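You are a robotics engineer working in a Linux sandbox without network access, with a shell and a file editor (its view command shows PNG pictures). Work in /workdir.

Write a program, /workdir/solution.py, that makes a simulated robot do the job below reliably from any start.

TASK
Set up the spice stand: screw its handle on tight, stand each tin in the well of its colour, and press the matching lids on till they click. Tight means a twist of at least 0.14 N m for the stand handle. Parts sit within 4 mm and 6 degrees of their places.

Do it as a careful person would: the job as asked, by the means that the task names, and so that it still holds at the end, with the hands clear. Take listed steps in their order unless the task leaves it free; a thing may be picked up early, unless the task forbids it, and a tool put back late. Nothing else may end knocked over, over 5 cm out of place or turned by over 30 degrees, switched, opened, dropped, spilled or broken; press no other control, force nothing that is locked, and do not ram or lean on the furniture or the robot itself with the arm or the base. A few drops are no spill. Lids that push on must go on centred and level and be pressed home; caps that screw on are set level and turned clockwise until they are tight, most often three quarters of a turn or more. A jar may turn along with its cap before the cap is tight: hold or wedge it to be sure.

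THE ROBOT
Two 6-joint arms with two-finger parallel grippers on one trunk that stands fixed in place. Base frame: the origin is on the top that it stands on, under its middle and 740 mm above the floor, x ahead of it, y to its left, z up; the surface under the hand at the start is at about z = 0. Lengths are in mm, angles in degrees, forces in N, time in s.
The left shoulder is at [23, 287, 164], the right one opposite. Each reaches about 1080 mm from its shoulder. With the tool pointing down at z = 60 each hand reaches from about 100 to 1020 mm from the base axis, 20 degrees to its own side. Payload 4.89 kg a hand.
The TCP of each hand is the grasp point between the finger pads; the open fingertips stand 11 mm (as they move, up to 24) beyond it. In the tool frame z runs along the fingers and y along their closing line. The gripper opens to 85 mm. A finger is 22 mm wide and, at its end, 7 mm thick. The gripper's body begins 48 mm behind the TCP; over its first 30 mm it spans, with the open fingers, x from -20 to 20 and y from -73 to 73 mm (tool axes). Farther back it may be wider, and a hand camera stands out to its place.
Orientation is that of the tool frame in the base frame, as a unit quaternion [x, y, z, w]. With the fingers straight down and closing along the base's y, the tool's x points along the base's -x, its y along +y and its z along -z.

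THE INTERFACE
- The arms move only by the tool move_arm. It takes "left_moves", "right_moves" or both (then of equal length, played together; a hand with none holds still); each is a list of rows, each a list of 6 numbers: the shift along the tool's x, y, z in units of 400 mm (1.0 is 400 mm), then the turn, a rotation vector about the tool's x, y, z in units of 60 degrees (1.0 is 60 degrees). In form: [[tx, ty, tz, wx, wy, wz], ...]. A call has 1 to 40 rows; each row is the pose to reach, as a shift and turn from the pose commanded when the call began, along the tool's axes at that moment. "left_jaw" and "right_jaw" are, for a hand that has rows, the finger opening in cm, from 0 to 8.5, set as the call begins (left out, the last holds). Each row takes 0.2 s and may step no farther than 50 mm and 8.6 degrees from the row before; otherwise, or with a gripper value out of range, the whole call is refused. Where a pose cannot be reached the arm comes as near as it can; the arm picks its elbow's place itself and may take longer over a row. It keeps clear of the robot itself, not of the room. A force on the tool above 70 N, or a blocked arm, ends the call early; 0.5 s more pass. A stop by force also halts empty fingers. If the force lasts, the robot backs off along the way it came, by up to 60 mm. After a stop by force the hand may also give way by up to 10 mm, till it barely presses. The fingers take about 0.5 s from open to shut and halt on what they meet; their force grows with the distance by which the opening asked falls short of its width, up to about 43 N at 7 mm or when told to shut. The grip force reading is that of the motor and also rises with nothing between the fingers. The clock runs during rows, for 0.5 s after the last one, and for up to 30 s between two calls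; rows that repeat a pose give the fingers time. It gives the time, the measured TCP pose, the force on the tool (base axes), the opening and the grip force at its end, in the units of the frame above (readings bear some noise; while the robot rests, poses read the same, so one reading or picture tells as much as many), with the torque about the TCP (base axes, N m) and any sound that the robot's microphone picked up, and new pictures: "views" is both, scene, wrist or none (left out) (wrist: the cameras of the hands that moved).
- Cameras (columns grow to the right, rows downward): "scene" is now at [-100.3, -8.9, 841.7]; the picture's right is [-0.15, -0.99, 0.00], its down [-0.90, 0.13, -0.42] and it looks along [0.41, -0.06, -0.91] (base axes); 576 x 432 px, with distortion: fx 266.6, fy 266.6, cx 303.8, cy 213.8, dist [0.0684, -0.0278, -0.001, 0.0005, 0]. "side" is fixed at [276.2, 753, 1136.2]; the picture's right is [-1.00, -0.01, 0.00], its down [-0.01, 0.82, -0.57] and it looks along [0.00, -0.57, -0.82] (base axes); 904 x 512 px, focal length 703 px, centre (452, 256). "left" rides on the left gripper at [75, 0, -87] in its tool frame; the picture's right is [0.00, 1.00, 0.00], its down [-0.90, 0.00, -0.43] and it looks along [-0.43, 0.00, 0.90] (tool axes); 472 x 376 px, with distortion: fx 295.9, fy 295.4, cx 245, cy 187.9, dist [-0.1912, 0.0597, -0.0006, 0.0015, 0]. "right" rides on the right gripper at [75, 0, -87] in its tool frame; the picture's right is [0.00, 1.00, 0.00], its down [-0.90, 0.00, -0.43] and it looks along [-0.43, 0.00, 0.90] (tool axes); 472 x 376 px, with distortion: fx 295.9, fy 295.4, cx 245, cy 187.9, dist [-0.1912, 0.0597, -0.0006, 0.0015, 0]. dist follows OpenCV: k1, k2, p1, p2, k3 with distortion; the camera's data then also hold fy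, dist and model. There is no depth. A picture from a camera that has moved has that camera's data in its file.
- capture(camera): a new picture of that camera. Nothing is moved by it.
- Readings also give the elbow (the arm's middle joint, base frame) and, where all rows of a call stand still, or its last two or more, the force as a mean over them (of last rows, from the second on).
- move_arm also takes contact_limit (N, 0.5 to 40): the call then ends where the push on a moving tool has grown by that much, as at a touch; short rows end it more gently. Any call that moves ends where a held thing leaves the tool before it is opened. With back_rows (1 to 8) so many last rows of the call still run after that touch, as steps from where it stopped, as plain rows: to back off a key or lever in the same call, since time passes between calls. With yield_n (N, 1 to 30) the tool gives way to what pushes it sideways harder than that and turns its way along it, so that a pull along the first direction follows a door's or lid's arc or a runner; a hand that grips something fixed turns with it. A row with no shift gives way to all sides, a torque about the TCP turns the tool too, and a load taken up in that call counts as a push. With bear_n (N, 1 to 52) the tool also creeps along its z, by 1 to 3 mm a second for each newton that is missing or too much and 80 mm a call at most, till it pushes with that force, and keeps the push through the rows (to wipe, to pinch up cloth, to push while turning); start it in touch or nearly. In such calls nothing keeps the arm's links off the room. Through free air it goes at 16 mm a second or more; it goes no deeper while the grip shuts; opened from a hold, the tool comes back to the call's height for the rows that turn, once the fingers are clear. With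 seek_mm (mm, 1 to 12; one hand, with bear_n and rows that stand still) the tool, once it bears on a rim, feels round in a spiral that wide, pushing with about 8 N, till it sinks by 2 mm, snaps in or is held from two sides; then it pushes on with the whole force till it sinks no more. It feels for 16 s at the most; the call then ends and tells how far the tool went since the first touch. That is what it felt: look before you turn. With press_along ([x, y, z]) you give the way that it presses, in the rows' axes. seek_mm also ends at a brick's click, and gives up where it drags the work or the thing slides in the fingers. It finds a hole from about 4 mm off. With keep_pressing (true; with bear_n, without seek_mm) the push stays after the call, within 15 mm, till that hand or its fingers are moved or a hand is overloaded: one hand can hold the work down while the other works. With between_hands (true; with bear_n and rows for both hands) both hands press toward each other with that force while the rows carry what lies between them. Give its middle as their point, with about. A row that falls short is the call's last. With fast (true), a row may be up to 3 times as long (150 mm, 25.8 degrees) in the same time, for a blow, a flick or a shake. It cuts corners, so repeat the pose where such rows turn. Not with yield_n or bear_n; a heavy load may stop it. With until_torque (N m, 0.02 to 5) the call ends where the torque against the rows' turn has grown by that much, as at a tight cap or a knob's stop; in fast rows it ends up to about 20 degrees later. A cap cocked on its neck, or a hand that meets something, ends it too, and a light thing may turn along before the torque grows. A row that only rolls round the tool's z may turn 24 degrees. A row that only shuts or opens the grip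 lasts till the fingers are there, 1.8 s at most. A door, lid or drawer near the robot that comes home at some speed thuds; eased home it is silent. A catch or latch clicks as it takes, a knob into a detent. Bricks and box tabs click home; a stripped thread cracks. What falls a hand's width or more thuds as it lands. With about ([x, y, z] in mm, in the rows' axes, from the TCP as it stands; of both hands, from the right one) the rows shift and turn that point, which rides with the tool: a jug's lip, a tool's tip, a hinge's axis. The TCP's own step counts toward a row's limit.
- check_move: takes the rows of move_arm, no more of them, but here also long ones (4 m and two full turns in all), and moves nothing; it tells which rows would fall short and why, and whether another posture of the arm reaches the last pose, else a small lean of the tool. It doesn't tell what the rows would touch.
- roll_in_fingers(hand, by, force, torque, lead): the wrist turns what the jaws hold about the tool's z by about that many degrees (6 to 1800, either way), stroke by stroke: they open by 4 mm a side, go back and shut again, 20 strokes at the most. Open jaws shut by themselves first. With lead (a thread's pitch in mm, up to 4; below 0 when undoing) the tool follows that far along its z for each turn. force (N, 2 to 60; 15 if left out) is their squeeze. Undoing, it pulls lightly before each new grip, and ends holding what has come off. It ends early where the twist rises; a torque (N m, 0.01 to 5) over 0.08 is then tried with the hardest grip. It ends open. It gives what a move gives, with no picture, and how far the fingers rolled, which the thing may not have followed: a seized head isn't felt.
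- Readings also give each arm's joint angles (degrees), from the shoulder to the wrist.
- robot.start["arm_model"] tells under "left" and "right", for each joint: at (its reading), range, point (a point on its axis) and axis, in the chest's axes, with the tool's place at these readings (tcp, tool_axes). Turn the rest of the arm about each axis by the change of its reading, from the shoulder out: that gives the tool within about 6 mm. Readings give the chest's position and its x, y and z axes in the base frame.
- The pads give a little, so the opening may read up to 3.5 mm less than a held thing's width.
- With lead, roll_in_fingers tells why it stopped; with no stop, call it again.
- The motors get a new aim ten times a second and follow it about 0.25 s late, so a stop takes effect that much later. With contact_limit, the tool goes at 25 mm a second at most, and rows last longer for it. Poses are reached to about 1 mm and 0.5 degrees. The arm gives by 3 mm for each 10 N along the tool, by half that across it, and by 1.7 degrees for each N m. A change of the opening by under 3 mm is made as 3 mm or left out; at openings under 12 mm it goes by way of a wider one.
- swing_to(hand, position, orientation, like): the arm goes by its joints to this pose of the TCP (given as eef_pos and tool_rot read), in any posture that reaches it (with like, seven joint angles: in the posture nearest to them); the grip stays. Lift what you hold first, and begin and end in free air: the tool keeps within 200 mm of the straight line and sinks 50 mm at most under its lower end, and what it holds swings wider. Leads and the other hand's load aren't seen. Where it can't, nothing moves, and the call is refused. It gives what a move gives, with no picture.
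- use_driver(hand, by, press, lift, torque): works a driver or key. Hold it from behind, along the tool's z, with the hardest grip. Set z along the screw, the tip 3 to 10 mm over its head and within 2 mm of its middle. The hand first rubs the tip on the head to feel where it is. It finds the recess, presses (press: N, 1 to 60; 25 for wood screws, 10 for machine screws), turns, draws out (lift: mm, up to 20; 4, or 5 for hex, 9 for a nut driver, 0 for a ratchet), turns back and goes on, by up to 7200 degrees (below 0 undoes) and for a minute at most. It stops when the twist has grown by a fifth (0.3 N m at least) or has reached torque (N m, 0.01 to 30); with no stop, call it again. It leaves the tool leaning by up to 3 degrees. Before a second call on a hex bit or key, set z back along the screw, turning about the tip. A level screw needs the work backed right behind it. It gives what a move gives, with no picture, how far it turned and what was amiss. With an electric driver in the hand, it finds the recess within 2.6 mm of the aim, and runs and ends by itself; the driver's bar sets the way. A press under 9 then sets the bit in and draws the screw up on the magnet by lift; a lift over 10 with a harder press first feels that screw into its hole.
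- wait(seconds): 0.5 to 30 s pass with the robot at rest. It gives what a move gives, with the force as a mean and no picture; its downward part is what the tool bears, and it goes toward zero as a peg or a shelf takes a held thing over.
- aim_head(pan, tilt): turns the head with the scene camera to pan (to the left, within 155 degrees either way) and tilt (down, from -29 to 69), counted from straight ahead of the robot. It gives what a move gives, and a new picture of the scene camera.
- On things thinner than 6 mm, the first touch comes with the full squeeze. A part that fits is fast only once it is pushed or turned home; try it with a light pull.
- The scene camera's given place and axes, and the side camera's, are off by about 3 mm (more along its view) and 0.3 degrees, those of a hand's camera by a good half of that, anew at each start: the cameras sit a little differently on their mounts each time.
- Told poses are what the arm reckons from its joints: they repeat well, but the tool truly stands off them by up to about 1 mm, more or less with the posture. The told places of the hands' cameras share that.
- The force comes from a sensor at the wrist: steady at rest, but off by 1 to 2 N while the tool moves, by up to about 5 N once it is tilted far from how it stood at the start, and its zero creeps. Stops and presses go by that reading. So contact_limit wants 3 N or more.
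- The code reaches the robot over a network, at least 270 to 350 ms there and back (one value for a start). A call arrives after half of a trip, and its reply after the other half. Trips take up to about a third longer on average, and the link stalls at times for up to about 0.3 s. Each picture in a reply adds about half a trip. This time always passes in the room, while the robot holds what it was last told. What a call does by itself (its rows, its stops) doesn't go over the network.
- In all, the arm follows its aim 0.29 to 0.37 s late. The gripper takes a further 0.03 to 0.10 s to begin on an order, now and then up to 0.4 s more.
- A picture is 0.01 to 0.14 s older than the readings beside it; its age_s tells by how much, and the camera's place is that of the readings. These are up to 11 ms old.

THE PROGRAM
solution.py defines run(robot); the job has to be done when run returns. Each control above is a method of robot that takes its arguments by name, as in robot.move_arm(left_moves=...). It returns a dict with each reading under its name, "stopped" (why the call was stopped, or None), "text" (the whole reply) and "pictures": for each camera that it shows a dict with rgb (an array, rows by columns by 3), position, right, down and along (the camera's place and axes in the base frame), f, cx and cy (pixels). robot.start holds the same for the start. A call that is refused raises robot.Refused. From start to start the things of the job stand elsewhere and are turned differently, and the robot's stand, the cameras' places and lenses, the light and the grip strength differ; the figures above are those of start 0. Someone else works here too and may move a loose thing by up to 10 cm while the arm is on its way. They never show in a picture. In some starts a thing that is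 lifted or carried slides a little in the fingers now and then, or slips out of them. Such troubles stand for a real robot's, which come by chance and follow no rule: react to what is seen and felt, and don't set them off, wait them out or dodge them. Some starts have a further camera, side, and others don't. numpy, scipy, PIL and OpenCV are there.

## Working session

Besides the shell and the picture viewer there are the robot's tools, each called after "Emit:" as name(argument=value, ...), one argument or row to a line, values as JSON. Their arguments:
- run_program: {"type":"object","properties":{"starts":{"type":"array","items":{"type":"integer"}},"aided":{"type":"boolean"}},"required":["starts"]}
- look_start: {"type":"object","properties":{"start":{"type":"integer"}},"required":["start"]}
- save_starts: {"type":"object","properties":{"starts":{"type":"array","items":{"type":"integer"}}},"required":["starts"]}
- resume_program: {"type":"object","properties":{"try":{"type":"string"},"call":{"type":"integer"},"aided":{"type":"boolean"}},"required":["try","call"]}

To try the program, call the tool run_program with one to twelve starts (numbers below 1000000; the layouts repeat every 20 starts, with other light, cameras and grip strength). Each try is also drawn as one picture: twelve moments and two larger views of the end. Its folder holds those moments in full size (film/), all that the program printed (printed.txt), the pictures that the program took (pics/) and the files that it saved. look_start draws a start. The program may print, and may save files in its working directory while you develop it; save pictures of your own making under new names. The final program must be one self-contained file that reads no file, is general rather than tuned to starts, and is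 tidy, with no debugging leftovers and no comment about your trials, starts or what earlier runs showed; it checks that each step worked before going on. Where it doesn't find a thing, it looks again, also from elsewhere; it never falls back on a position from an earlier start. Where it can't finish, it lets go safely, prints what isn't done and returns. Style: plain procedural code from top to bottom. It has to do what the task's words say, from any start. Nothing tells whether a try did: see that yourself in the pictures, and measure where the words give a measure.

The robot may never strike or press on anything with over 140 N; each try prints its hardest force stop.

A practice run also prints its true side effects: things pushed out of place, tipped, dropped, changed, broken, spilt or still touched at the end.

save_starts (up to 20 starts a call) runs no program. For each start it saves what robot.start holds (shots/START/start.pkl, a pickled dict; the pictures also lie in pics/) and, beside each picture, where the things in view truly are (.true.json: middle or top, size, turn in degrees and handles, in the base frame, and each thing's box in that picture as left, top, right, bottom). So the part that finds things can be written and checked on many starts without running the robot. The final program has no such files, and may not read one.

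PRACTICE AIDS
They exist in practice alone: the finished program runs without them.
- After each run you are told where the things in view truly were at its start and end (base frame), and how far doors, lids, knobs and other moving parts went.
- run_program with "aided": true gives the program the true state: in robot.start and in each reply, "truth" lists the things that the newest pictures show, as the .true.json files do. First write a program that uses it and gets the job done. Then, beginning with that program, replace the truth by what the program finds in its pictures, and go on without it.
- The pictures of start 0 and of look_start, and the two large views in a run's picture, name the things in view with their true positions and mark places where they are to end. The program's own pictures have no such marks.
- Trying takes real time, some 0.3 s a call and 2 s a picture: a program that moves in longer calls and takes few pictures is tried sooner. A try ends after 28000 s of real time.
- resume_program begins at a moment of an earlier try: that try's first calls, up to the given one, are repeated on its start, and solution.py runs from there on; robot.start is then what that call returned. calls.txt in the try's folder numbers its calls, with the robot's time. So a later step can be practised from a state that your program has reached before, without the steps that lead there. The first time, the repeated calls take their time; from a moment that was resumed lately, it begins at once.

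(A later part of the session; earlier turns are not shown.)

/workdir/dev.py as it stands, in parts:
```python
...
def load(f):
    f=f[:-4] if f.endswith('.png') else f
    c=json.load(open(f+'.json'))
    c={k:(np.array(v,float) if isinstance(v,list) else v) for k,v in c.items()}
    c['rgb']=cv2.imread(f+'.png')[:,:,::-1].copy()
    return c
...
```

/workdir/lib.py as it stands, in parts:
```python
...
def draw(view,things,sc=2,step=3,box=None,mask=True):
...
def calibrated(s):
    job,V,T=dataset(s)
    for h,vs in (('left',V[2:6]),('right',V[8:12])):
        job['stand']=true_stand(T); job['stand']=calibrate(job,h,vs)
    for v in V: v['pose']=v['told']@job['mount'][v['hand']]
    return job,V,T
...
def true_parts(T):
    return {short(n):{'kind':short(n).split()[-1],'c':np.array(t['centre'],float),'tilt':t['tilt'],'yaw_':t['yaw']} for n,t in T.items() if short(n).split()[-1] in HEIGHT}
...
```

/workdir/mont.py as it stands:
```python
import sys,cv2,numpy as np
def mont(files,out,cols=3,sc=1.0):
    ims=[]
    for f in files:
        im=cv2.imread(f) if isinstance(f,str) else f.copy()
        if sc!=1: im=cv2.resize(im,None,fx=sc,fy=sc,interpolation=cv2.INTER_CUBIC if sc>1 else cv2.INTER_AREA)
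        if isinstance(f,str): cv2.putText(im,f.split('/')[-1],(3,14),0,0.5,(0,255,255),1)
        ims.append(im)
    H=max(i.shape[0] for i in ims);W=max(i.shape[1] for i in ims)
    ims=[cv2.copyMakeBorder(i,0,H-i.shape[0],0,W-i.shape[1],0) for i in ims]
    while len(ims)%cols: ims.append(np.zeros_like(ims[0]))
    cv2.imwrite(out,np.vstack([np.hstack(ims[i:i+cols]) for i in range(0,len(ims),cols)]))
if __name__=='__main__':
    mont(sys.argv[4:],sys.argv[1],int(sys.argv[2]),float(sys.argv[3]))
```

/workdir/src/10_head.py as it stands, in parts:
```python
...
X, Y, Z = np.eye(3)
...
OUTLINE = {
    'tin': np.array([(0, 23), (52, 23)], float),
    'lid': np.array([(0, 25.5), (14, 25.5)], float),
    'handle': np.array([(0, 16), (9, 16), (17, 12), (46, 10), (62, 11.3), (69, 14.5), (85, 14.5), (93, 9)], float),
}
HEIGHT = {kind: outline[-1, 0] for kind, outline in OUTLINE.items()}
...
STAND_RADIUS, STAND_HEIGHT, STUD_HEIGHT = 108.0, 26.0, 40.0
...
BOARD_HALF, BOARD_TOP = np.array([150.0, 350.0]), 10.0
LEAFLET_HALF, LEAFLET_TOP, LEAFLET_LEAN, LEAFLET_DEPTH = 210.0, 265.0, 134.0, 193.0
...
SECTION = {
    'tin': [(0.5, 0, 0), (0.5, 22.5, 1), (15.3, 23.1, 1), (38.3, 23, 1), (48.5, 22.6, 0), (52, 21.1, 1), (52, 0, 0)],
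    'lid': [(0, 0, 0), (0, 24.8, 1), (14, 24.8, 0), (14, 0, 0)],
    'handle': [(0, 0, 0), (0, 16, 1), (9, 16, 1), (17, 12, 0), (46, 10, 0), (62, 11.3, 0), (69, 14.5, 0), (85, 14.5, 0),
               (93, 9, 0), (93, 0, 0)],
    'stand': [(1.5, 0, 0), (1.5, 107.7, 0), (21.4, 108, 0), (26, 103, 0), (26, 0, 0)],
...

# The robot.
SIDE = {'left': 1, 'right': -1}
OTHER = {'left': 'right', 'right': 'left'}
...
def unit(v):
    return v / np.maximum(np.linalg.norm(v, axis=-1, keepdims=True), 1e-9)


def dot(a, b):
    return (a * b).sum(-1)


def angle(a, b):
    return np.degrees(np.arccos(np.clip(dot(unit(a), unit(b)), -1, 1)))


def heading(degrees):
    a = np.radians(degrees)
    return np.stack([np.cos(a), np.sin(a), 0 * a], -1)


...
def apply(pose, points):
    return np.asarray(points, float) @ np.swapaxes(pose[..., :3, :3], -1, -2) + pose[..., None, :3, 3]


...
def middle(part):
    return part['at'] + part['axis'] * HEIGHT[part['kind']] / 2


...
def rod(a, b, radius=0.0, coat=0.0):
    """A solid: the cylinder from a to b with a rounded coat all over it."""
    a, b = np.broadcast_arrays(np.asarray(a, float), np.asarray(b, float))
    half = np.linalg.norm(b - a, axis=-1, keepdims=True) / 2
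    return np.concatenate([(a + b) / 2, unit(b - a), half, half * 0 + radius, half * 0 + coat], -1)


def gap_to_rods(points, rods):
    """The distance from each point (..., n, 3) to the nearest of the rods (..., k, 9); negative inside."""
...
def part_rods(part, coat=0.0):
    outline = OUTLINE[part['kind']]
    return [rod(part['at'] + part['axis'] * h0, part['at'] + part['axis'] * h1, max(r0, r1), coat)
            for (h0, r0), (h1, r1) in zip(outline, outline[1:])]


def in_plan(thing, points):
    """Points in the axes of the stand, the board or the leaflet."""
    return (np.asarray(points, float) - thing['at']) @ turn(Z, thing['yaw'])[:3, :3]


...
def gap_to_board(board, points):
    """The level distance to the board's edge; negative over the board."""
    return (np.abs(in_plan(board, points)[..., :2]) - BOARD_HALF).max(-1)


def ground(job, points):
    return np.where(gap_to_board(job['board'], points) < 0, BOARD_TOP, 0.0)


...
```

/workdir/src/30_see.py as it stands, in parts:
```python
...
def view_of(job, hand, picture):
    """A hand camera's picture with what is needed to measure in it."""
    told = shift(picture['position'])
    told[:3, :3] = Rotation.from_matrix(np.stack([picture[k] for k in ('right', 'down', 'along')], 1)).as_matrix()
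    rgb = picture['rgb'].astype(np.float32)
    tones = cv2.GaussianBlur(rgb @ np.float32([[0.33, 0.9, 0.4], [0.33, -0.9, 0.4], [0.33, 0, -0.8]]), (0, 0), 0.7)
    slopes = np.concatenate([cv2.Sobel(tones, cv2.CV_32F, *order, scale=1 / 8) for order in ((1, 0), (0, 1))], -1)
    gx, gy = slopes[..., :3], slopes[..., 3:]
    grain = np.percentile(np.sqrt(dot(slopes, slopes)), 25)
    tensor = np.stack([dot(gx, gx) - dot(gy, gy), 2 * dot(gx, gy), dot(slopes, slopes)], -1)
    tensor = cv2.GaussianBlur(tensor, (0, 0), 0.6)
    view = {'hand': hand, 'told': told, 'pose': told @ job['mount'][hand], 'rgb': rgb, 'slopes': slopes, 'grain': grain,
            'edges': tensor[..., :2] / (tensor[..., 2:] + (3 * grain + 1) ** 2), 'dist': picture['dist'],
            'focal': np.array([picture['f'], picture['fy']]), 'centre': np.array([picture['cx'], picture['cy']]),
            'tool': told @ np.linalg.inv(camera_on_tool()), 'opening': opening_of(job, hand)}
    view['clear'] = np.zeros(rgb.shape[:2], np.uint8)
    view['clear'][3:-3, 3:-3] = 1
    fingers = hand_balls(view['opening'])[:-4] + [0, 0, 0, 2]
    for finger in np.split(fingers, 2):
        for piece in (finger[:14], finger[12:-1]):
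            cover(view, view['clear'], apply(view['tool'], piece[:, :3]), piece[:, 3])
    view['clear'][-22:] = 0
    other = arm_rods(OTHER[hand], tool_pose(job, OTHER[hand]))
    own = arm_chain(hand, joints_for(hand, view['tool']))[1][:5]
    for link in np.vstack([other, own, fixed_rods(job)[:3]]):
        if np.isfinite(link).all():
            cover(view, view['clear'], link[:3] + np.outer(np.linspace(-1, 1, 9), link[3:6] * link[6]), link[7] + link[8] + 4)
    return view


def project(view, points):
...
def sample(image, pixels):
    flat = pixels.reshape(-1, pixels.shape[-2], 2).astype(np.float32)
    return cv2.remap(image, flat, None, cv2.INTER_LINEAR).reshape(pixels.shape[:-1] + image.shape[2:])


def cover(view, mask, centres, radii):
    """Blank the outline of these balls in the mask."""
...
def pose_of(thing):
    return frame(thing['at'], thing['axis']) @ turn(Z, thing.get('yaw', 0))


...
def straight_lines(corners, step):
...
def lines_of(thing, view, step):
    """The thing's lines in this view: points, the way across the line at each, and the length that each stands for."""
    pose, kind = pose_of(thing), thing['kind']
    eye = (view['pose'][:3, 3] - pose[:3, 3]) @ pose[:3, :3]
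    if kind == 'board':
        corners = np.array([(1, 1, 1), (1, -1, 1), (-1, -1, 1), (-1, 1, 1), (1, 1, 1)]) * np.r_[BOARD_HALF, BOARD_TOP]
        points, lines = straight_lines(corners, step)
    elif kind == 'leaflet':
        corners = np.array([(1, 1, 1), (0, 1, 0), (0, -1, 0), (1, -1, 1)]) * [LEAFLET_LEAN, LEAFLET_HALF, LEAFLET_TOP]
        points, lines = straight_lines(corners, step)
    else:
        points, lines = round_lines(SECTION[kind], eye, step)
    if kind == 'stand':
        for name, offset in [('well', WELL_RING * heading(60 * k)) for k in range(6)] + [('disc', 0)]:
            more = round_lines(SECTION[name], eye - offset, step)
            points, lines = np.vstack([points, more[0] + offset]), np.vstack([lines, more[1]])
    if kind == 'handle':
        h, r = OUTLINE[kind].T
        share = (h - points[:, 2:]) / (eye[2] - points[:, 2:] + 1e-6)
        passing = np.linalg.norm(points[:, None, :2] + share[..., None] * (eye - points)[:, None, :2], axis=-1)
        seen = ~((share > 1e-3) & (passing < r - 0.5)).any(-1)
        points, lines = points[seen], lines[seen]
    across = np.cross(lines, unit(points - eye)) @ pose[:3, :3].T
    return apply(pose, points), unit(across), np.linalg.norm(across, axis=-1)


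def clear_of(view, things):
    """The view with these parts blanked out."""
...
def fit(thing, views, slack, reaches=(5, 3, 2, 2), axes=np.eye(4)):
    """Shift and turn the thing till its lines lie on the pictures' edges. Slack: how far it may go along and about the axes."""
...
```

View /workdir/v/a.png

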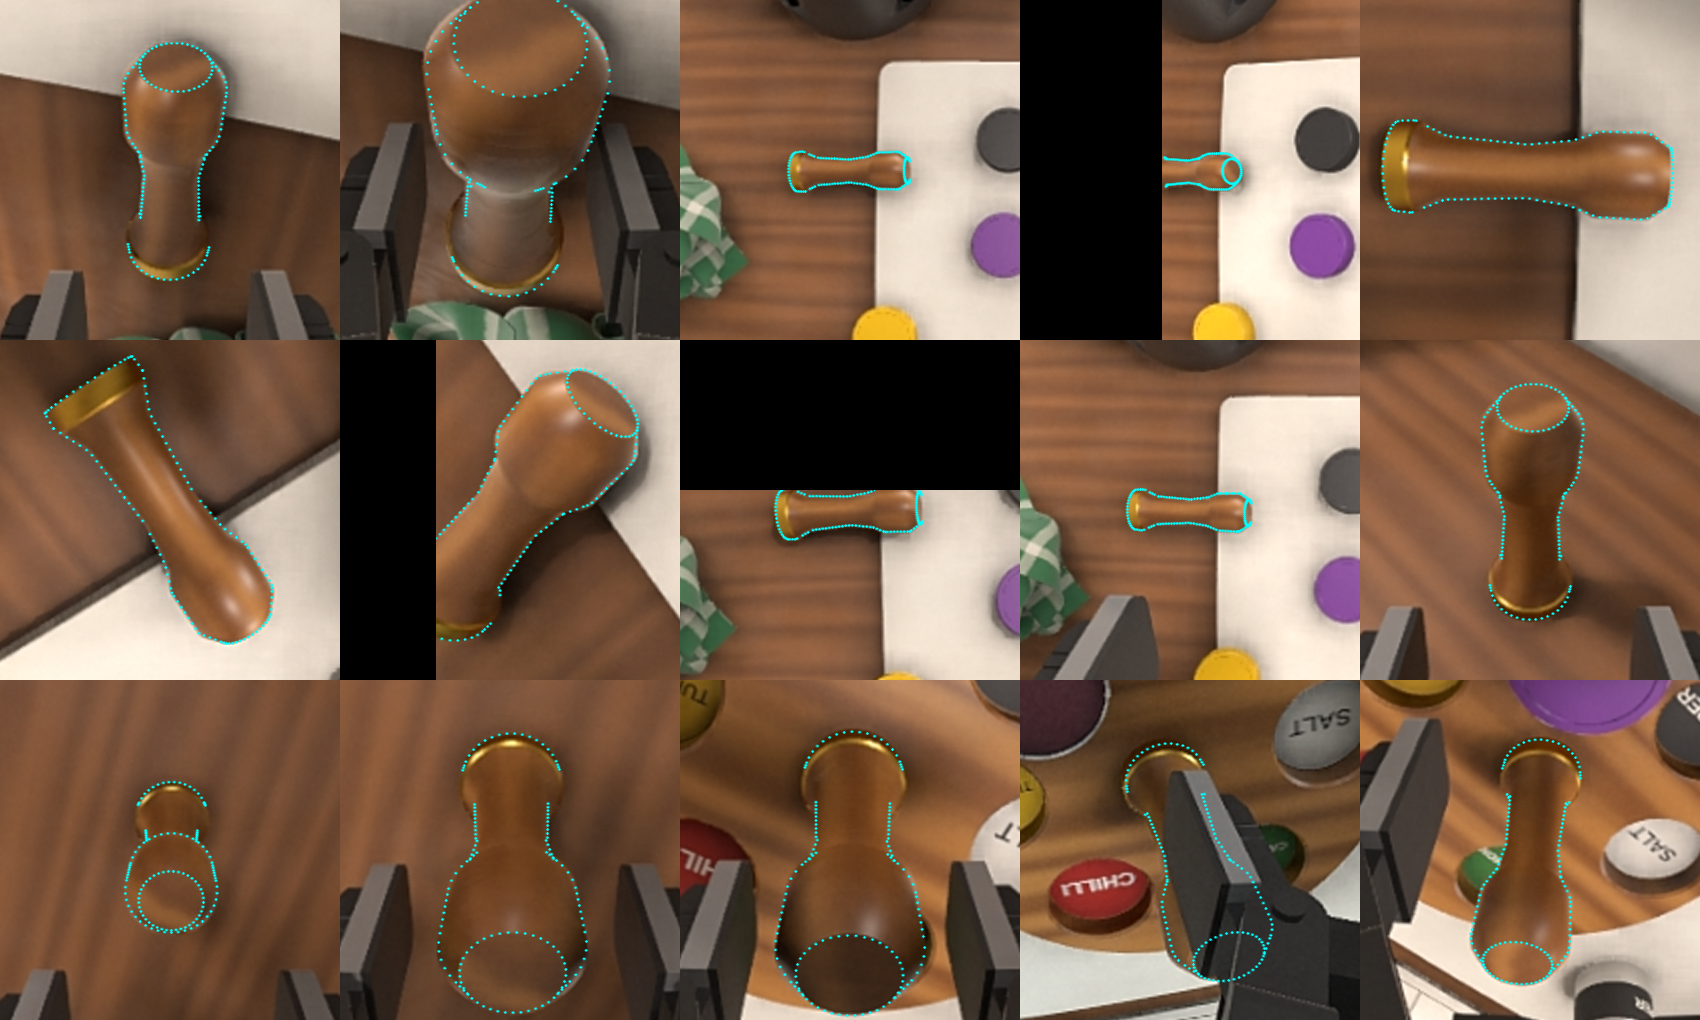

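```bash
cd /workdir && python3 - <<'E'
import re
s=open('src/10_head.py').read()
s=re.sub(r"    'handle': \[\(0, 0, 0.*\n.*\n","""    'handle': [(0, 0, 0), (0, 16, 1), (7, 16, 1), (17, 11, 0), (45, 9.1, 0), (60, 10.8, 0), (69, 14.2, 0), (85, 14.6, 0),
               (92.6, 9.8, 1), (92.6, 0, 0)],
    'blob': [(0, 36, 0), (0, 29, 1), (0, 23, 1), (0, 16, 1), (0, 0, 0)],
""",s)
s=s.replace("np.array([(0, 16), (9, 16), (17, 12), (46, 10), (62, 11.3), (69, 14.5), (85, 14.5), (93, 9)], float)","np.array([(0, 16), (7, 16), (17, 11), (60, 10.8), (69, 14.5), (85, 14.5), (93, 10)], float)")
open('src/10_head.py','w').write(s)
s=open('src/30_see.py').read()
s=s.replace("        h, r = OUTLINE[kind].T\n        share","        h, r, _ = np.array(SECTION[kind]).T\n        share")
open('src/30_see.py','w').write(s)
E
cat > src/35_find.py <<'E'
# ---------------------------------------------------------------- finding things

def grid(xs, ys):
    x, y = np.meshgrid(xs, ys, indexing='ij')
    return np.stack([x, y, 0 * x], -1).reshape(-1, 3).astype(float)


def softened(views, blur):
    """The views with their edges smeared over about so many mm of the table."""
    return [dict(view, edges=cv2.GaussianBlur(view['edges'] * view['clear'][..., None], (0, 0),
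                                              blur * view['focal'][0] / view['pose'][2, 3])) for view in views]


def agreement(thing, views, shifts, step):
    """For each shift of the thing: the length of its lines that edges bear out, and the length in view."""
    borne, seen = np.zeros((2, len(shifts)))
    for view in views:
        points, across, length = lines_of(thing, view, step)
        pixels = project(view, points)
        nx, ny = unit(project(view, points + across) - pixels).T
        if np.abs(shifts).max() < 50:
            slope = project(view, thing['at'] + np.eye(3)) - project(view, thing['at'])
            pixels = pixels + (shifts @ slope)[:, None]
        else:
            pixels = project(view, points + shifts[:, None])
        clear = sample(view['clear'], pixels) * length
        edges = sample(view['edges'], pixels)
        borne += dot(clear, edges[..., 0] * (nx * nx - ny * ny) + edges[..., 1] * 2 * nx * ny)
        seen += clear.sum(-1)
    return borne, seen


def support(thing, views):
    """The share of the thing's lines that edges bear out, and the length of line in view."""
    borne, seen = agreement(thing, views, np.zeros((1, 3)), 3)
    return borne[0] / max(seen[0], 1), seen[0]


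def sweep_for(thing, views, shifts, yaws, blur):
    """The best of these shifts and turns of a thing that stands flat."""
    soft = softened(views, blur)
    scores = [agreement(dict(thing, yaw=yaw), soft, shifts, 4 * blur)[0] for yaw in yaws]
    best, k = np.unravel_index(np.argmax(scores), np.shape(scores))
    return dict(thing, at=thing['at'] + shifts[k], yaw=yaws[best])


def find_flat(kind, at, views, reach_x, reach_y, yaws):
    """Find the board, the leaflet or the stand within reach of a place."""
    thing = {'kind': kind, 'at': np.array(at, float), 'axis': Z, 'yaw': 0.0}
    thing = sweep_for(thing, views, grid(np.arange(-reach_x, reach_x + 1, 8), np.arange(-reach_y, reach_y + 1, 8)), yaws, 6)
    near = np.arange(-12, 13, 3)
    thing = sweep_for(thing, views, grid(near, near), thing['yaw'] + np.linspace(-1, 1, 7) * (yaws[1] - yaws[0]), 2.5)
    return fit(thing, views, STANDING)


def rest_heights(job, part, shifts):
    """How far the part has to rise at each shift to rest on the table or the board."""
    ring = heading(np.arange(0, 360, 22.5))
    points = apply(pose_of(part), np.vstack([ring * r + Z * h for h, r in OUTLINE[part['kind']]])) + shifts[:, None]
    return (ground(job, points) - points[..., 2]).max(-1)


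def ways_to_lie(kind):
    rings = {'tin': ((0, 360, 360), (18, 360, 45), (90, 180, 15)), 'lid': ((0, 360, 360), (20, 360, 45)),
             'handle': ((0, 360, 360), (90, 360, 10))}[kind]
    return [heading(yaw) * np.sin(np.radians(tilt)) + Z * np.cos(np.radians(tilt))
            for tilt, span, step in rings for yaw in range(0, span, step)]


def settle(job, part, views):
    """Fit a loose part; one that stands nearly upright and clear of the board's edge is held flat on the ground."""
    part = fit(part, views, LOOSE)
    at = part['at'] * [1, 1, 0] + ground(job, part['at']) * Z
    if abs(part['axis'][2]) > 0.97 and abs(gap_to_board(job['board'], at)) > 8 and abs(rest_heights(job, part, 0 * Z[None])[0]) < 7:
        flat = fit(dict(part, at=at + Z * HEIGHT[part['kind']] * (part['axis'][2] < 0), axis=Z * np.sign(part['axis'][2])),
                   views, STANDING, (3, 2, 2))
        if support(flat, views)[0] > support(part, views)[0] - 0.05:
            return flat
    return part


def try_kind(job, kind, spot, views, soft):
    """The pose near this spot in which a part of this kind suits the pictures best."""
    near = np.arange(-12, 13) * 3.0 if kind == 'handle' else np.arange(-7, 8) * 3.0
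    shifts, guesses = grid(near, near), []
    for axis in ways_to_lie(kind):
        part = {'kind': kind, 'at': spot - axis * HEIGHT[kind] / 2, 'axis': axis}
        part['at'] = part['at'] + Z * rest_heights(job, part, shifts[:1] * 0)[0]
        if abs(gap_to_board(job['board'], spot)) < 70:
            shifts[:, 2] = rest_heights(job, part, shifts * [1, 1, 0])
        elif 0.5 < axis[2] < 1:
            continue
        borne, seen = agreement(part, soft, shifts, 6)
        score = borne - 0.15 * seen
        guesses.append((score.max(), dict(part, at=part['at'] + shifts[score.argmax()])))
    fitted = [settle(job, part, views) for _, part in sorted(guesses, key=lambda guess: -guess[0])[:2]]
    return max(fitted, key=lambda part: evidence(part, views))


def evidence(part, views):
    share, seen = support(part, views)
    return (share - 0.25) * seen


def on_the_table(job, views, known):
    """The views with the leaflet, the stand and the known parts blanked out."""
    leaflet = np.array([(x, y, z) for x, z in ((0, 0), (LEAFLET_LEAN, LEAFLET_TOP), (LEAFLET_DEPTH, 0)) for y in (-LEAFLET_HALF, LEAFLET_HALF)])
    leaflet = apply(pose_of(job['leaflet']), straight_lines(leaflet[[0, 1, 3, 2, 0, 4, 2, 3, 5, 1]], 30)[0])
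    stand = job['stand']['at'] + np.vstack([heading(np.arange(0, 360, 10)) * STAND_RADIUS + Z * z for z in (0, 22)])
    views = [clear_of(view, known) for view in views]
    for view in views:
        cover(view, view['clear'], leaflet, 4)
        cover(view, view['clear'], stand, 3)
    return views


def spots_of_interest(job, views):
    """Places on the table where edges run round something of a part's size, the likeliest first."""
    xs, ys = np.arange(-40, 700, 8), np.arange(-740, 740, 8)
    spots = grid(xs, ys)
    total, count = np.zeros((2, len(spots)))
    for view in softened(views, 3):
        borne, seen = agreement({'kind': 'blob', 'at': 22 * Z, 'axis': Z}, [view], spots, 14)
        total, count = total + borne, count + seen
    score = (total / (count + 150)).reshape(len(xs), len(ys)).astype(np.float32)
    peaks = np.flatnonzero((score == cv2.dilate(score, np.ones((7, 7)))).ravel() & (score.ravel() > 0.03))
    peaks = peaks[in_plan(job['board'], spots[peaks])[:, 0] < 340]
    return [(spots[k], score.ravel()[k]) for k in peaks[np.argsort(-score.ravel()[peaks])]]
E
cat >> src/10_head.py <<'E'
E
python3 - <<'E'
s=open('/workdir/src/10_head.py').read()
s=s.replace('''# The robot.
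''','''# How far a fit may take a thing along and about the x, y and z axes.
STANDING, LOOSE = (10, 10, 0.01, 0.001, 0.001, 5), (10, 10, 3, 8, 8, 8)

# The robot.
''')
open('/workdir/src/10_head.py','w').write(s)
E
cat > /tmp/t.py <<'E'
exec(open('/workdir/lib.py').read())
for s in range(20):
    job,V,T=calibrated(s); P=true_parts(T); S=V[:3]+V[6:9]; t0=time.time()
    b=find_flat('board',(340,0,0),S,96,160,np.arange(-6,7,2.)); t1=time.time()
    l=find_flat('leaflet',b['at']+175*X,S,40,160,np.arange(-9,10,3.)); t2=time.time()
    st=find_flat('stand',b['at']+10*Z,S,96,160,np.arange(0,60,12.)); t3=time.time()
    job.update(board=b,leaflet=l,stand=st)
    sp=spots_of_interest(job,on_the_table(job,S,[])); t4=time.time()
    tb=T['white prep board']; tl=T['spice stand leaflet']; ts=T['spice stand']
    C=np.array([x for x,_ in sp]); hit={n:(int(np.argmin(np.linalg.norm((C-p['c'])[:,:2],axis=1))),np.abs((C-p['c'])[:,:2]).max(1).min()) for n,p in P.items()}
    worst=max(hit,key=lambda n:hit[n][0]); far=max(hit,key=lambda n:hit[n][1] if n!='handle' else 0)
    print(s,(b['at']-tb['centre'])[:2].round(),round(b['yaw']-tb['yaw']-90),(l['at']-tl['centre']+96.5*X)[:2].round(),round(l['yaw']-tl['yaw']-90),(st['at']-ts['centre'])[:2].round(),round((st['yaw']-ts['yaw']+30)%60-30),
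      [round(support(x,S)[0],2) for x in (b,l,st)],len(sp),worst,hit[worst][0],round(sp[hit[worst][0]][1],2),far,hit[far][1],'H',hit['handle'],np.diff([t0,t1,t2,t3,t4]).round(1) if s==0 else '')
E
time python3 /tmp/t.py | sed 's/np.float[0-9]*//g'
```

```text
0 [1. 0.] 1 [3. 1.] 0 [1. 0.] 0 [(0.84), (0.96), (0.89)] 140 white tin 31 0.13 green tin 8.0 H (24, (25.0)) [0.3 0.1 0.3 0.4]
1 [ 0. -0.] 0 [4. 3.] 0 [ 0. -0.] 0 [(0.92), (0.92), (0.84)] 147 handle 65 0.09 yellow tin 10.0 H (65, (23.0)) 
2 [1. 1.] 0 [ 3. -1.] 0 [1. 1.] 0 [(0.81), (0.93), (0.85)] 139 black tin 21 0.16 green tin 9.0 H (11, (20.0)) 
3 [1. 1.] 0 [3. 2.] 0 [1. 0.] 0 [(0.92), (0.95), (0.88)] 148 handle 28 0.13 black tin 7.0 H (28, (30.0)) 
4 [ 1. -0.] 0 [ 3. -0.] 0 [1. 0.] 0 [(0.81), (0.89), (0.83)] 147 handle 21 0.14 green tin 8.0 H (21, (31.0)) 
5 [0. 1.] 0 [3. 1.] 0 [-0.  1.] 0 [(0.81), (0.95), (0.81)] 139 handle 55 0.09 green lid 6.0 H (55, (30.0)) 
6 [1. 1.] 0 [ 3. -0.] 0 [1. 1.] 0 [(0.84), (0.93), (0.85)] 147 handle 123 0.05 yellow tin 11.0 H (123, (31.0)) 
7 [-0. -0.] 0 [2. 1.] 0 [-1. -1.] 0 [(0.8), (0.94), (0.85)] 152 green tin 21 0.18 white tin 11.0 H (15, (18.0)) 
8 [0. 0.] 0 [ 2. -0.] 0 [ 0. -0.] 0 [(0.82), (0.98), (0.85)] 151 handle 34 0.14 white tin 13.0 H (34, (24.0)) 
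9 [-0.  0.] 0 [3. 1.] 0 [-0. -0.] 0 [(0.87), (0.96), (0.84)] 147 handle 30 0.12 green tin 7.0 H (30, (19.0)) 
10 [-1.  1.] 0 [1. 1.] 1 [-0.  1.] 0 [(0.79), (0.95), (0.79)] 131 handle 74 0.06 purple tin 5.0 H (74, (29.0)) 
11 [-1.  1.] 0 [ 2. -1.] 0 [-1.  1.] 0 [(0.84), (0.94), (0.84)] 131 handle 18 0.16 yellow tin 11.0 H (18, (24.0)) 
12 [0. 0.] 0 [3. 0.] 0 [-0. -0.] 0 [(0.81), (0.96), (0.84)] 135 handle 19 0.16 white tin 11.0 H (19, (20.0)) 
13 [-1. -0.] 0 [ 1. -1.] 0 [-1. -1.] 0 [(0.88), (0.96), (0.87)] 136 handle 65 0.08 red tin 17.0 H (65, (33.0)) 
14 [1. 1.] 0 [-17.  -1.] 0 [1. 0.] 0 [(0.93), (0.81), (0.84)] 135 red tin 32 0.1 green tin 26.0 H (25, (22.0)) 
15 [0. 0.] 0 [2. 3.] 0 [0. 0.] 0 [(0.89), (0.95), (0.84)] 131 handle 61 0.08 yellow tin 15.0 H (61, (63.0)) 
16 [-1.  0.] 0 [2. 1.] 0 [-1. -0.] 0 [(0.79), (0.95), (0.84)] 135 handle 114 0.04 green tin 11.0 H (114, (31.0)) 
17 [ 1. -1.] 0 [ 3. -2.] 0 [ 0. -1.] 0 [(0.9), (0.9), (0.8)] 125 red tin 14 0.18 white tin 15.0 H (10, (25.0)) 
18 [1. 0.] 0 [ 3. -1.] 0 [0. 0.] 0 [(0.87), (0.96), (0.85)] 147 handle 49 0.09 red tin 23.0 H (49, (30.0)) 
19 [ 0. -0.] 0 [ 4. -1.] 0 [ 0. -0.] 0 [(0.84), (0.95), (0.84)] 143 handle 44 0.1 yellow tin 15.0 H (44, (23.0)) 
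real	0m32.048s
user	0m31.984s
sys	0m0.856s
```

```bash
cd /workdir && cat > /tmp/t.py <<'E'
exec(open('/workdir/lib.py').read())
ims=[]
for s,k in ((6,7),(16,7),(15,7),(10,7)):
    job,V,T=calibrated(s); P=true_parts(T); v=V[k]
    e=v['edges']; hsv=np.stack([np.degrees(np.arctan2(e[...,1],e[...,0]))%360/2,255+0*e[...,0],255*np.linalg.norm(e,axis=-1)*v['clear']],-1).astype(np.uint8)
    ims+=[v['rgb'][...,::-1].astype(np.uint8),cv2.cvtColor(hsv,cv2.COLOR_HSV2BGR)]; print(v['grain'],P['handle'])
mont(ims,'v/a.png',4)
E
time python3 /tmp/t.py | sed 's/np.float[0-9]*//g'
```

```text
0.85499257 {'kind': 'handle', 'c': array([ 407., -324.,   25.]), 'tilt': 91, 'yaw_': -26.0}
1.2473513 {'kind': 'handle', 'c': array([ 289., -247.,   25.]), 'tilt': 91, 'yaw_': -21.0}
0.9439758 {'kind': 'handle', 'c': array([ 327., -446.,   15.]), 'tilt': 91, 'yaw_': -99.0}
1.3632101 {'kind': 'handle', 'c': array([ 366., -415.,   15.]), 'tilt': 91, 'yaw_': -3.0}
real	0m2.534s
user	0m2.585s
sys	0m0.150s
```

View /workdir/v/a.png

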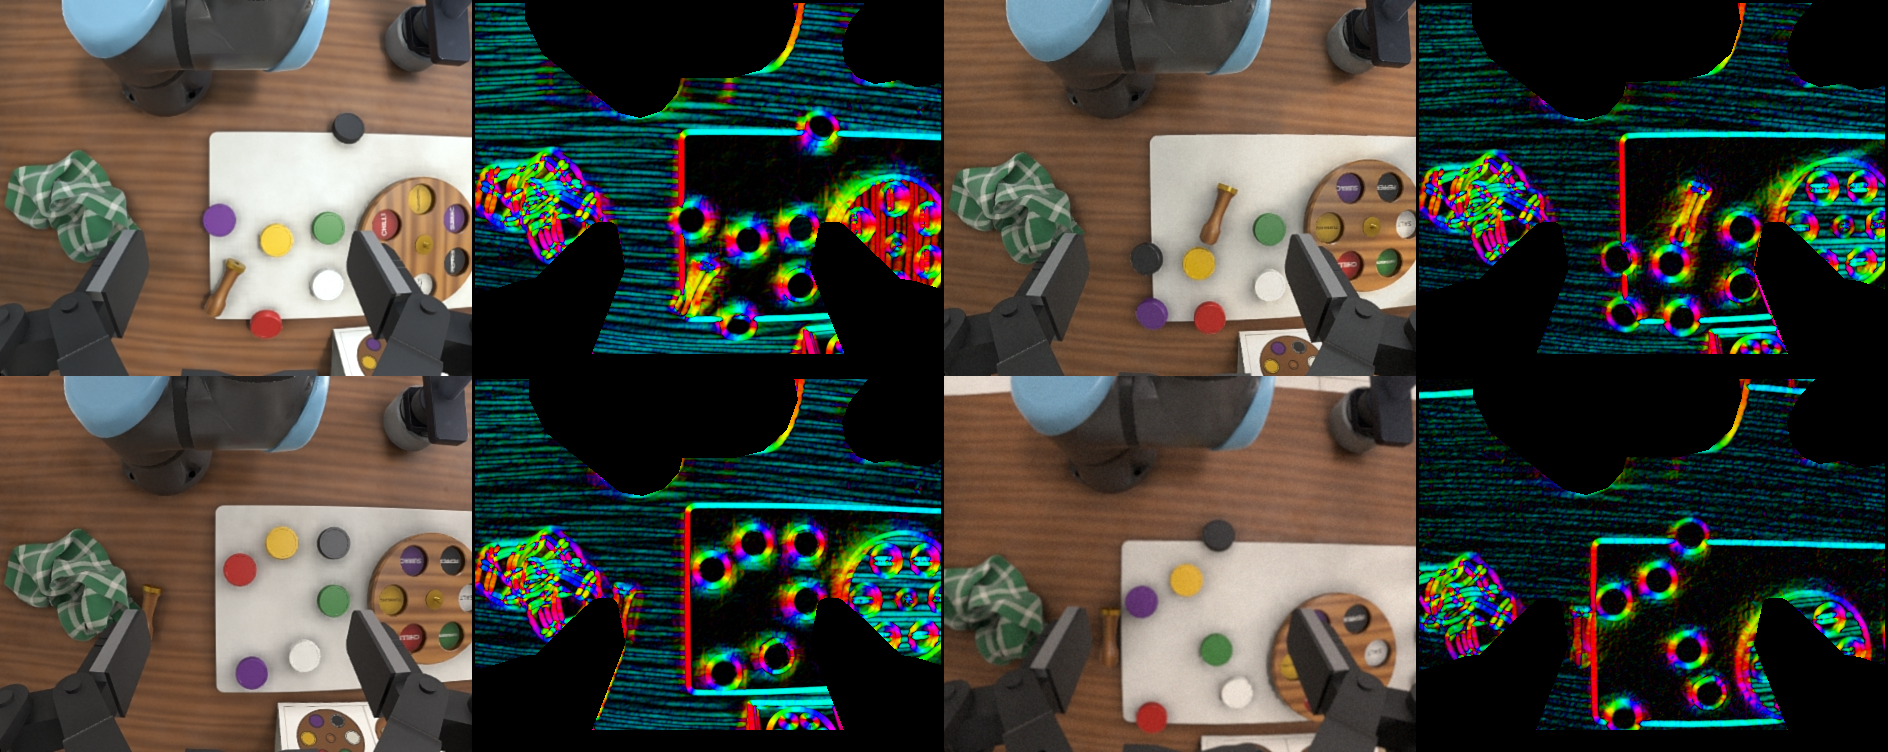

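```bash
cd /workdir && python3 - <<'E'
import re
s=open('src/10_head.py').read()
s=re.sub(r"    'blob'.*\n","",s)
open('src/10_head.py','w').write(s)
s=open('src/30_see.py').read()
s=s.replace("""    tensor = cv2.GaussianBlur(tensor, (0, 0), 0.6)
""","""    tensor = cv2.GaussianBlur(tensor, (0, 0), 0.6)
    edges = tensor[..., :2] / (cv2.dilate(tensor[..., 2], np.ones((3, 3))) + (3 * grain + 1) ** 2)[..., None]
""").replace("'edges': tensor[..., :2] / (tensor[..., 2:] + (3 * grain + 1) ** 2),","'edges': edges,")
open('src/30_see.py','w').write(s)
s=open('src/35_find.py').read()
s=s[:s.index('def spots_of_interest')]
s+='''def plan_map(job, views, layer, height):
    """The mean over the views of a layer of their pictures, laid out over the table; also the cells' places."""
    cells = job['board']['at'] + grid(np.arange(-360, 340, CELL), np.arange(-760, 760, CELL)).reshape(700 // CELL, -1, 3)
    total, count = 0, 0
    for view in views:
        pixels = project(view, cells + height * Z)
        clear = sample(view['clear'], pixels)
        total, count = total + clear * sample(layer(view).astype(np.float32), pixels), count + clear
    return (total / np.maximum(count, 1)).astype(np.float32), cells


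def disc(radius):
    return cv2.getStructuringElement(cv2.MORPH_ELLIPSE, (2 * round(radius / CELL) + 1,) * 2)


def greenness(view):
    rgb = cv2.GaussianBlur(view['rgb'], (0, 0), 1) / view['white']
    return rgb[..., 1] > 1.12 * rgb[..., 0]


def find_cloth(job, views):
    """The napkin, as upright rods to keep clear of."""
    green, cells = plan_map(job, views, greenness, 15)
    area = cv2.morphologyEx(((green > 0.4) & (gap_to_board(job['board'], cells) > 0)).astype(np.uint8), cv2.MORPH_CLOSE, disc(16))
    _, labels, stats, _ = cv2.connectedComponentsWithStats(area)
    area = area * (stats[labels, cv2.CC_STAT_AREA] * CELL ** 2 > 6000)
    depth, rods = cv2.distanceTransform(area, cv2.DIST_L2, 5) * CELL, []
    while depth.max() > 6:
        at, radius = cells.reshape(-1, 3)[depth.argmax()], depth.max()
        rods.append(rod(at, at + Z * min(20 + 1.5 * radius, 80), radius + 2))
        depth[np.linalg.norm(cells - at, axis=-1) < radius + 8] = 0
    return rods


def busyness(view):
    """How much the edges differ from the grain of the surface around them."""
    clear = view['clear'].astype(np.float32)
    grain = cv2.blur(view['edges'] * clear[..., None], (61, 61)) / (cv2.blur(clear, (61, 61))[..., None] + 1e-3)
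    return np.linalg.norm(cv2.GaussianBlur(view['edges'], (0, 0), 1.5) - grain, axis=-1) ** 2


def find_parts(job, views, known, kinds):
    """The parts of these kinds that lie about, apart from the known ones: the clearest first."""
    views = on_the_table(job, views, known)
    bare = [dict(view, clear=view['clear'].copy()) for view in views]
    for view in bare:
        outline = project(view, lines_of(job['board'], view, 20)[0]).clip(-2000, 2000)
        cv2.polylines(view['clear'], [outline.round().astype(np.int32)], True, 0, int(7000 / view['pose'][2, 3] / 2) + 4)
    busy, cells = plan_map(job, bare, busyness, 20)
    if job['clutter']:
        busy[gap_to_rods(cells + 10 * Z, np.array(job['clutter'])) < 14] = 0
    found, misses = [], 0
    while misses < 6:
        level = cv2.filter2D(busy, -1, disc(32) / disc(32).sum())
        spot = cells.reshape(-1, 3)[level.argmax()]
        if level.max() < 0.01:
            break
        near = sorted(views, key=lambda view: -glimpse(view, spot))[:4]
        near = [view for view in near if glimpse(view, spot) > 0]
        soft = softened(near, 1.8)
        part = max((try_kind(job, kind, spot, near, soft) for kind in kinds), key=lambda part: evidence(part, near))
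        busy[np.linalg.norm(cells - spot, axis=-1) < 22] = 0
        share, seen = support(part, near)
        part.update(share=share, seen=seen, level=level.max())
        if share > 0.42 and seen > 100:
            found.append(part)
            busy[gap_to_rods(cells + middle(part)[2] * Z, np.array(part_rods(part))) < 20] = 0
            views = [clear_of(view, [part]) for view in views]
        else:
            misses += 1
            job.setdefault('rejected', []).append(part)
    return found


def glimpse(view, spot):
    """How well the view shows the surroundings of a spot."""
    points = spot + 20 * Z + np.vstack([heading(np.arange(0, 360, 30)) * r for r in (10, 35)])
    return sample(view['clear'], project(view, points)[None]).mean() / np.linalg.norm(spot - view['pose'][:3, 3])


def board_white(job, view):
    """The board's colour in this view, to judge other colours by."""
    points = apply(pose_of(job['board']), grid(np.arange(-140, 141, 14), np.arange(-340, 341, 14)) + BOARD_TOP * Z)
    pixels = project(view, points)[None]
    colours = sample(view['rgb'], pixels)[sample(view['clear'], pixels) > 0]
    colours = colours[(colours.min(-1) > 0.7 * colours.max(-1)) & (colours.max(-1) > 90)]
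    return np.median(colours, 0) if len(colours) > 20 else job['white'][view['hand']]
'''
open('src/35_find.py','w').write(s)
s=open('src/10_head.py').read()
s=s.replace("# The robot.\n","CELL = 4\n\n# The robot.\n")
open('src/10_head.py','w').write(s)
E
cat >> lib.py <<'E'
def surveyed(s):
    job,V,T=calibrated(s); S=V[:3]+V[6:9]
    job['board']=b=find_flat('board',(340,0,0),S,96,160,np.arange(-6,7,2.))
    job['leaflet']=find_flat('leaflet',b['at']+188*X,S,16,160,np.arange(-9,10,3.))
    job['white']={h:np.full(3,190.) for h in SIDE}
    for v in V: v['white']=board_white(job,v)
    job['clutter']=find_cloth(job,on_the_table(job,S,[]))
    return job,V,T
E
cat > /tmp/t.py <<'E'
exec(open('/workdir/lib.py').read())
import pickle
from multiprocessing import Pool
cv2.setNumThreads(1)
def one(s):
    job,V,T=surveyed(s); P=true_parts(T); S=V[:3]+V[6:9]; t0=time.time()
    F=find_parts(job,S,[],list(HEIGHT)); t=time.time()-t0
    out=[]; used=set(); good=[]
    for n,p in P.items():
        k=int(np.argmin([np.linalg.norm(middle(f)-p['c']) for f in F])); f=F[k]; e=np.linalg.norm(middle(f)-p['c']); tl=angle(f['axis'],Z)
        if e>20: out.append(f'MISS {n} {p["c"]} {p["tilt"]}'); continue
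        used.add(k); f['name']=n; good.append(f)
        if f['kind']!=p['kind'] or e>4 or abs(tl-p['tilt'])>8: out.append(f"{n}:{f['kind']} e{e:.0f} t{tl:.0f}/{p['tilt']} s{f['share']:.2f}")
    out+=[f"EXTRA {f['kind']} {middle(f).round()} {f['share']:.2f} {f['seen']:.0f}" for k,f in enumerate(F) if k not in used]
    w=min(good,key=lambda f:f['share']); rj=max(job.get('rejected',[{'share':0,'seen':0}]),key=lambda f:f['share'])
    pickle.dump(F,open(f'/tmp/F{s}.pk','wb'))
    return f"{s} {t:.0f}s rods{len(job['clutter'])} min {w['name']} {w['share']:.2f} lvl {min(f['level'] for f in good):.3f} rej {rj['share']:.2f}/{rj['seen']:.0f} | "+'; '.join(out)
with Pool(2) as p: print(*p.map(one,range(20)),sep='\n')
E
cp /tmp/t.py t_find.py; time OMP_NUM_THREADS=1 OPENBLAS_NUM_THREADS=1 python3 t_find.py
```

```text
0 8s rods11 min white tin 0.43 lvl 0.074 rej 0.74/43 | white lid:lid e7 t22/0 s0.61; EXTRA tin [  26. -201.   26.] 0.60 114
1 7s rods6 min red tin 0.45 lvl 0.092 rej 0.72/64 | white lid:lid e6 t22/0 s0.65; MISS handle [ 291. -203.   25.] 91
2 8s rods9 min green tin 0.51 lvl 0.065 rej 0.44/98 | 
3 9s rods9 min white tin 0.44 lvl 0.069 rej 0.38/849 | white lid:lid e8 t22/0 s0.64; MISS handle [ 278. -357.   15.] 91; EXTRA tin [  30. -204.   26.] 0.56 145
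4 8s rods5 min white tin 0.43 lvl 0.068 rej 0.79/20 | EXTRA tin [  32. -204.   26.] 0.52 142
5 8s rods8 min red lid 0.49 lvl 0.066 rej 0.69/77 | red lid:tin e9 t0/0 s0.49; white lid:lid e6 t19/0 s0.64; handle:handle e4 t93/91 s0.57; EXTRA tin [  36. -204.   26.] 0.52 145
6 8s rods9 min white tin 0.53 lvl 0.083 rej 0.64/50 | EXTRA tin [  30. -202.   26.] 0.51 144
7 8s rods8 min white tin 0.47 lvl 0.072 rej 0.69/87 | MISS red lid [ 512. -277.   17.] 0; white lid:lid e8 t21/0 s0.63; EXTRA tin [ 501. -278.   40.] 0.51 869; EXTRA handle [ 55. -36.  46.] 0.52 124
8 8s rods9 min handle 0.49 lvl 0.072 rej 0.55/97 | EXTRA tin [ 23. 199.  26.] 0.55 121
9 7s rods7 min red tin 0.48 lvl 0.066 rej 0.67/70 | white lid:lid e6 t22/0 s0.56; MISS handle [ 603. -247.   15.] 91; EXTRA tin [ 35. 208.  26.] 0.60 128
10 8s rods9 min white tin 0.43 lvl 0.068 rej 0.71/95 | MISS handle [ 366. -415.   15.] 91; EXTRA tin [  17. -194.   26.] 0.55 117
11 8s rods10 min white tin 0.49 lvl 0.063 rej 0.64/81 | white lid:lid e7 t23/0 s0.61
12 8s rods6 min white tin 0.46 lvl 0.074 rej 0.78/42 | white lid:lid e7 t22/0 s0.61; MISS handle [208. -80.  22.] 83
13 8s rods9 min handle 0.49 lvl 0.076 rej 0.71/58 | MISS white tin [282. 350.  23.] 90; yellow lid:tin e19 t0/0 s0.57; white lid:lid e6 t21/0 s0.63
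14 9s rods9 min red tin 0.45 lvl 0.080 rej 0.52/39 | MISS red lid [ 474. -342.   17.] 0; white lid:lid e7 t21/0 s0.59; EXTRA tin [ 467. -341.   38.] 0.54 1099; EXTRA tin [  26. -200.   26.] 0.62 117; EXTRA tin [ 19. 203.  23.] 0.66 102
15 8s rods9 min white tin 0.43 lvl 0.082 rej 0.81/30 | EXTRA tin [  35. -206.   26.] 0.52 116
16 8s rods10 min yellow tin 0.50 lvl 0.083 rej 0.68/63 | MISS white tin [185. 255.  36.] 0; white lid:lid e6 t23/0 s0.65; MISS black lid [ 359. -356.   15.] 19
17 9s rods8 min handle 0.45 lvl 0.087 rej 0.40/974 | MISS red tin [114. 150.  23.] 90; white lid:lid e6 t22/0 s0.66
18 9s rods10 min white tin 0.42 lvl 0.084 rej 0.66/65 | EXTRA tin [-28. 182.  26.] 0.60 103; EXTRA tin [ 37. 208.  26.] 0.65 120
19 9s rods6 min purple tin 0.52 lvl 0.056 rej 0.55/97 | MISS white tin [280. 451.  23.] 90; white lid:lid e7 t23/0 s0.64
real	1m39.634s
user	2m59.062s
sys	0m0.693s
```

```bash
cd /workdir && cat > /tmp/t.py <<'E'
exec(open('/workdir/lib.py').read())
import pickle
ims=[]
for s,n in ((7,'red lid'),(14,'red lid'),(13,'yellow lid'),(1,'white lid'),(13,'white tin'),(9,'handle'),(10,'handle'),(16,'white tin')):
    job,V,T=surveyed(s); P=true_parts(T); S=V[:3]+V[6:9]; F=pickle.load(open(f'/tmp/F{s}.pk','rb')); c=P[n]['c']
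    f=min(F,key=lambda f:np.linalg.norm(middle(f)-c)); vs=sorted(on_the_table(job,S,[]),key=lambda v:-glimpse(v,c*[1,1,0]))[:3]
    for v in vs:
        q=project(v,c); ims.append(draw(v,[f],3,box=(q[0]-45,q[1]-45,90,90)))
mont(ims,'v/a.png',6)
E
python3 /tmp/t.py
```

```text
(no output)
```

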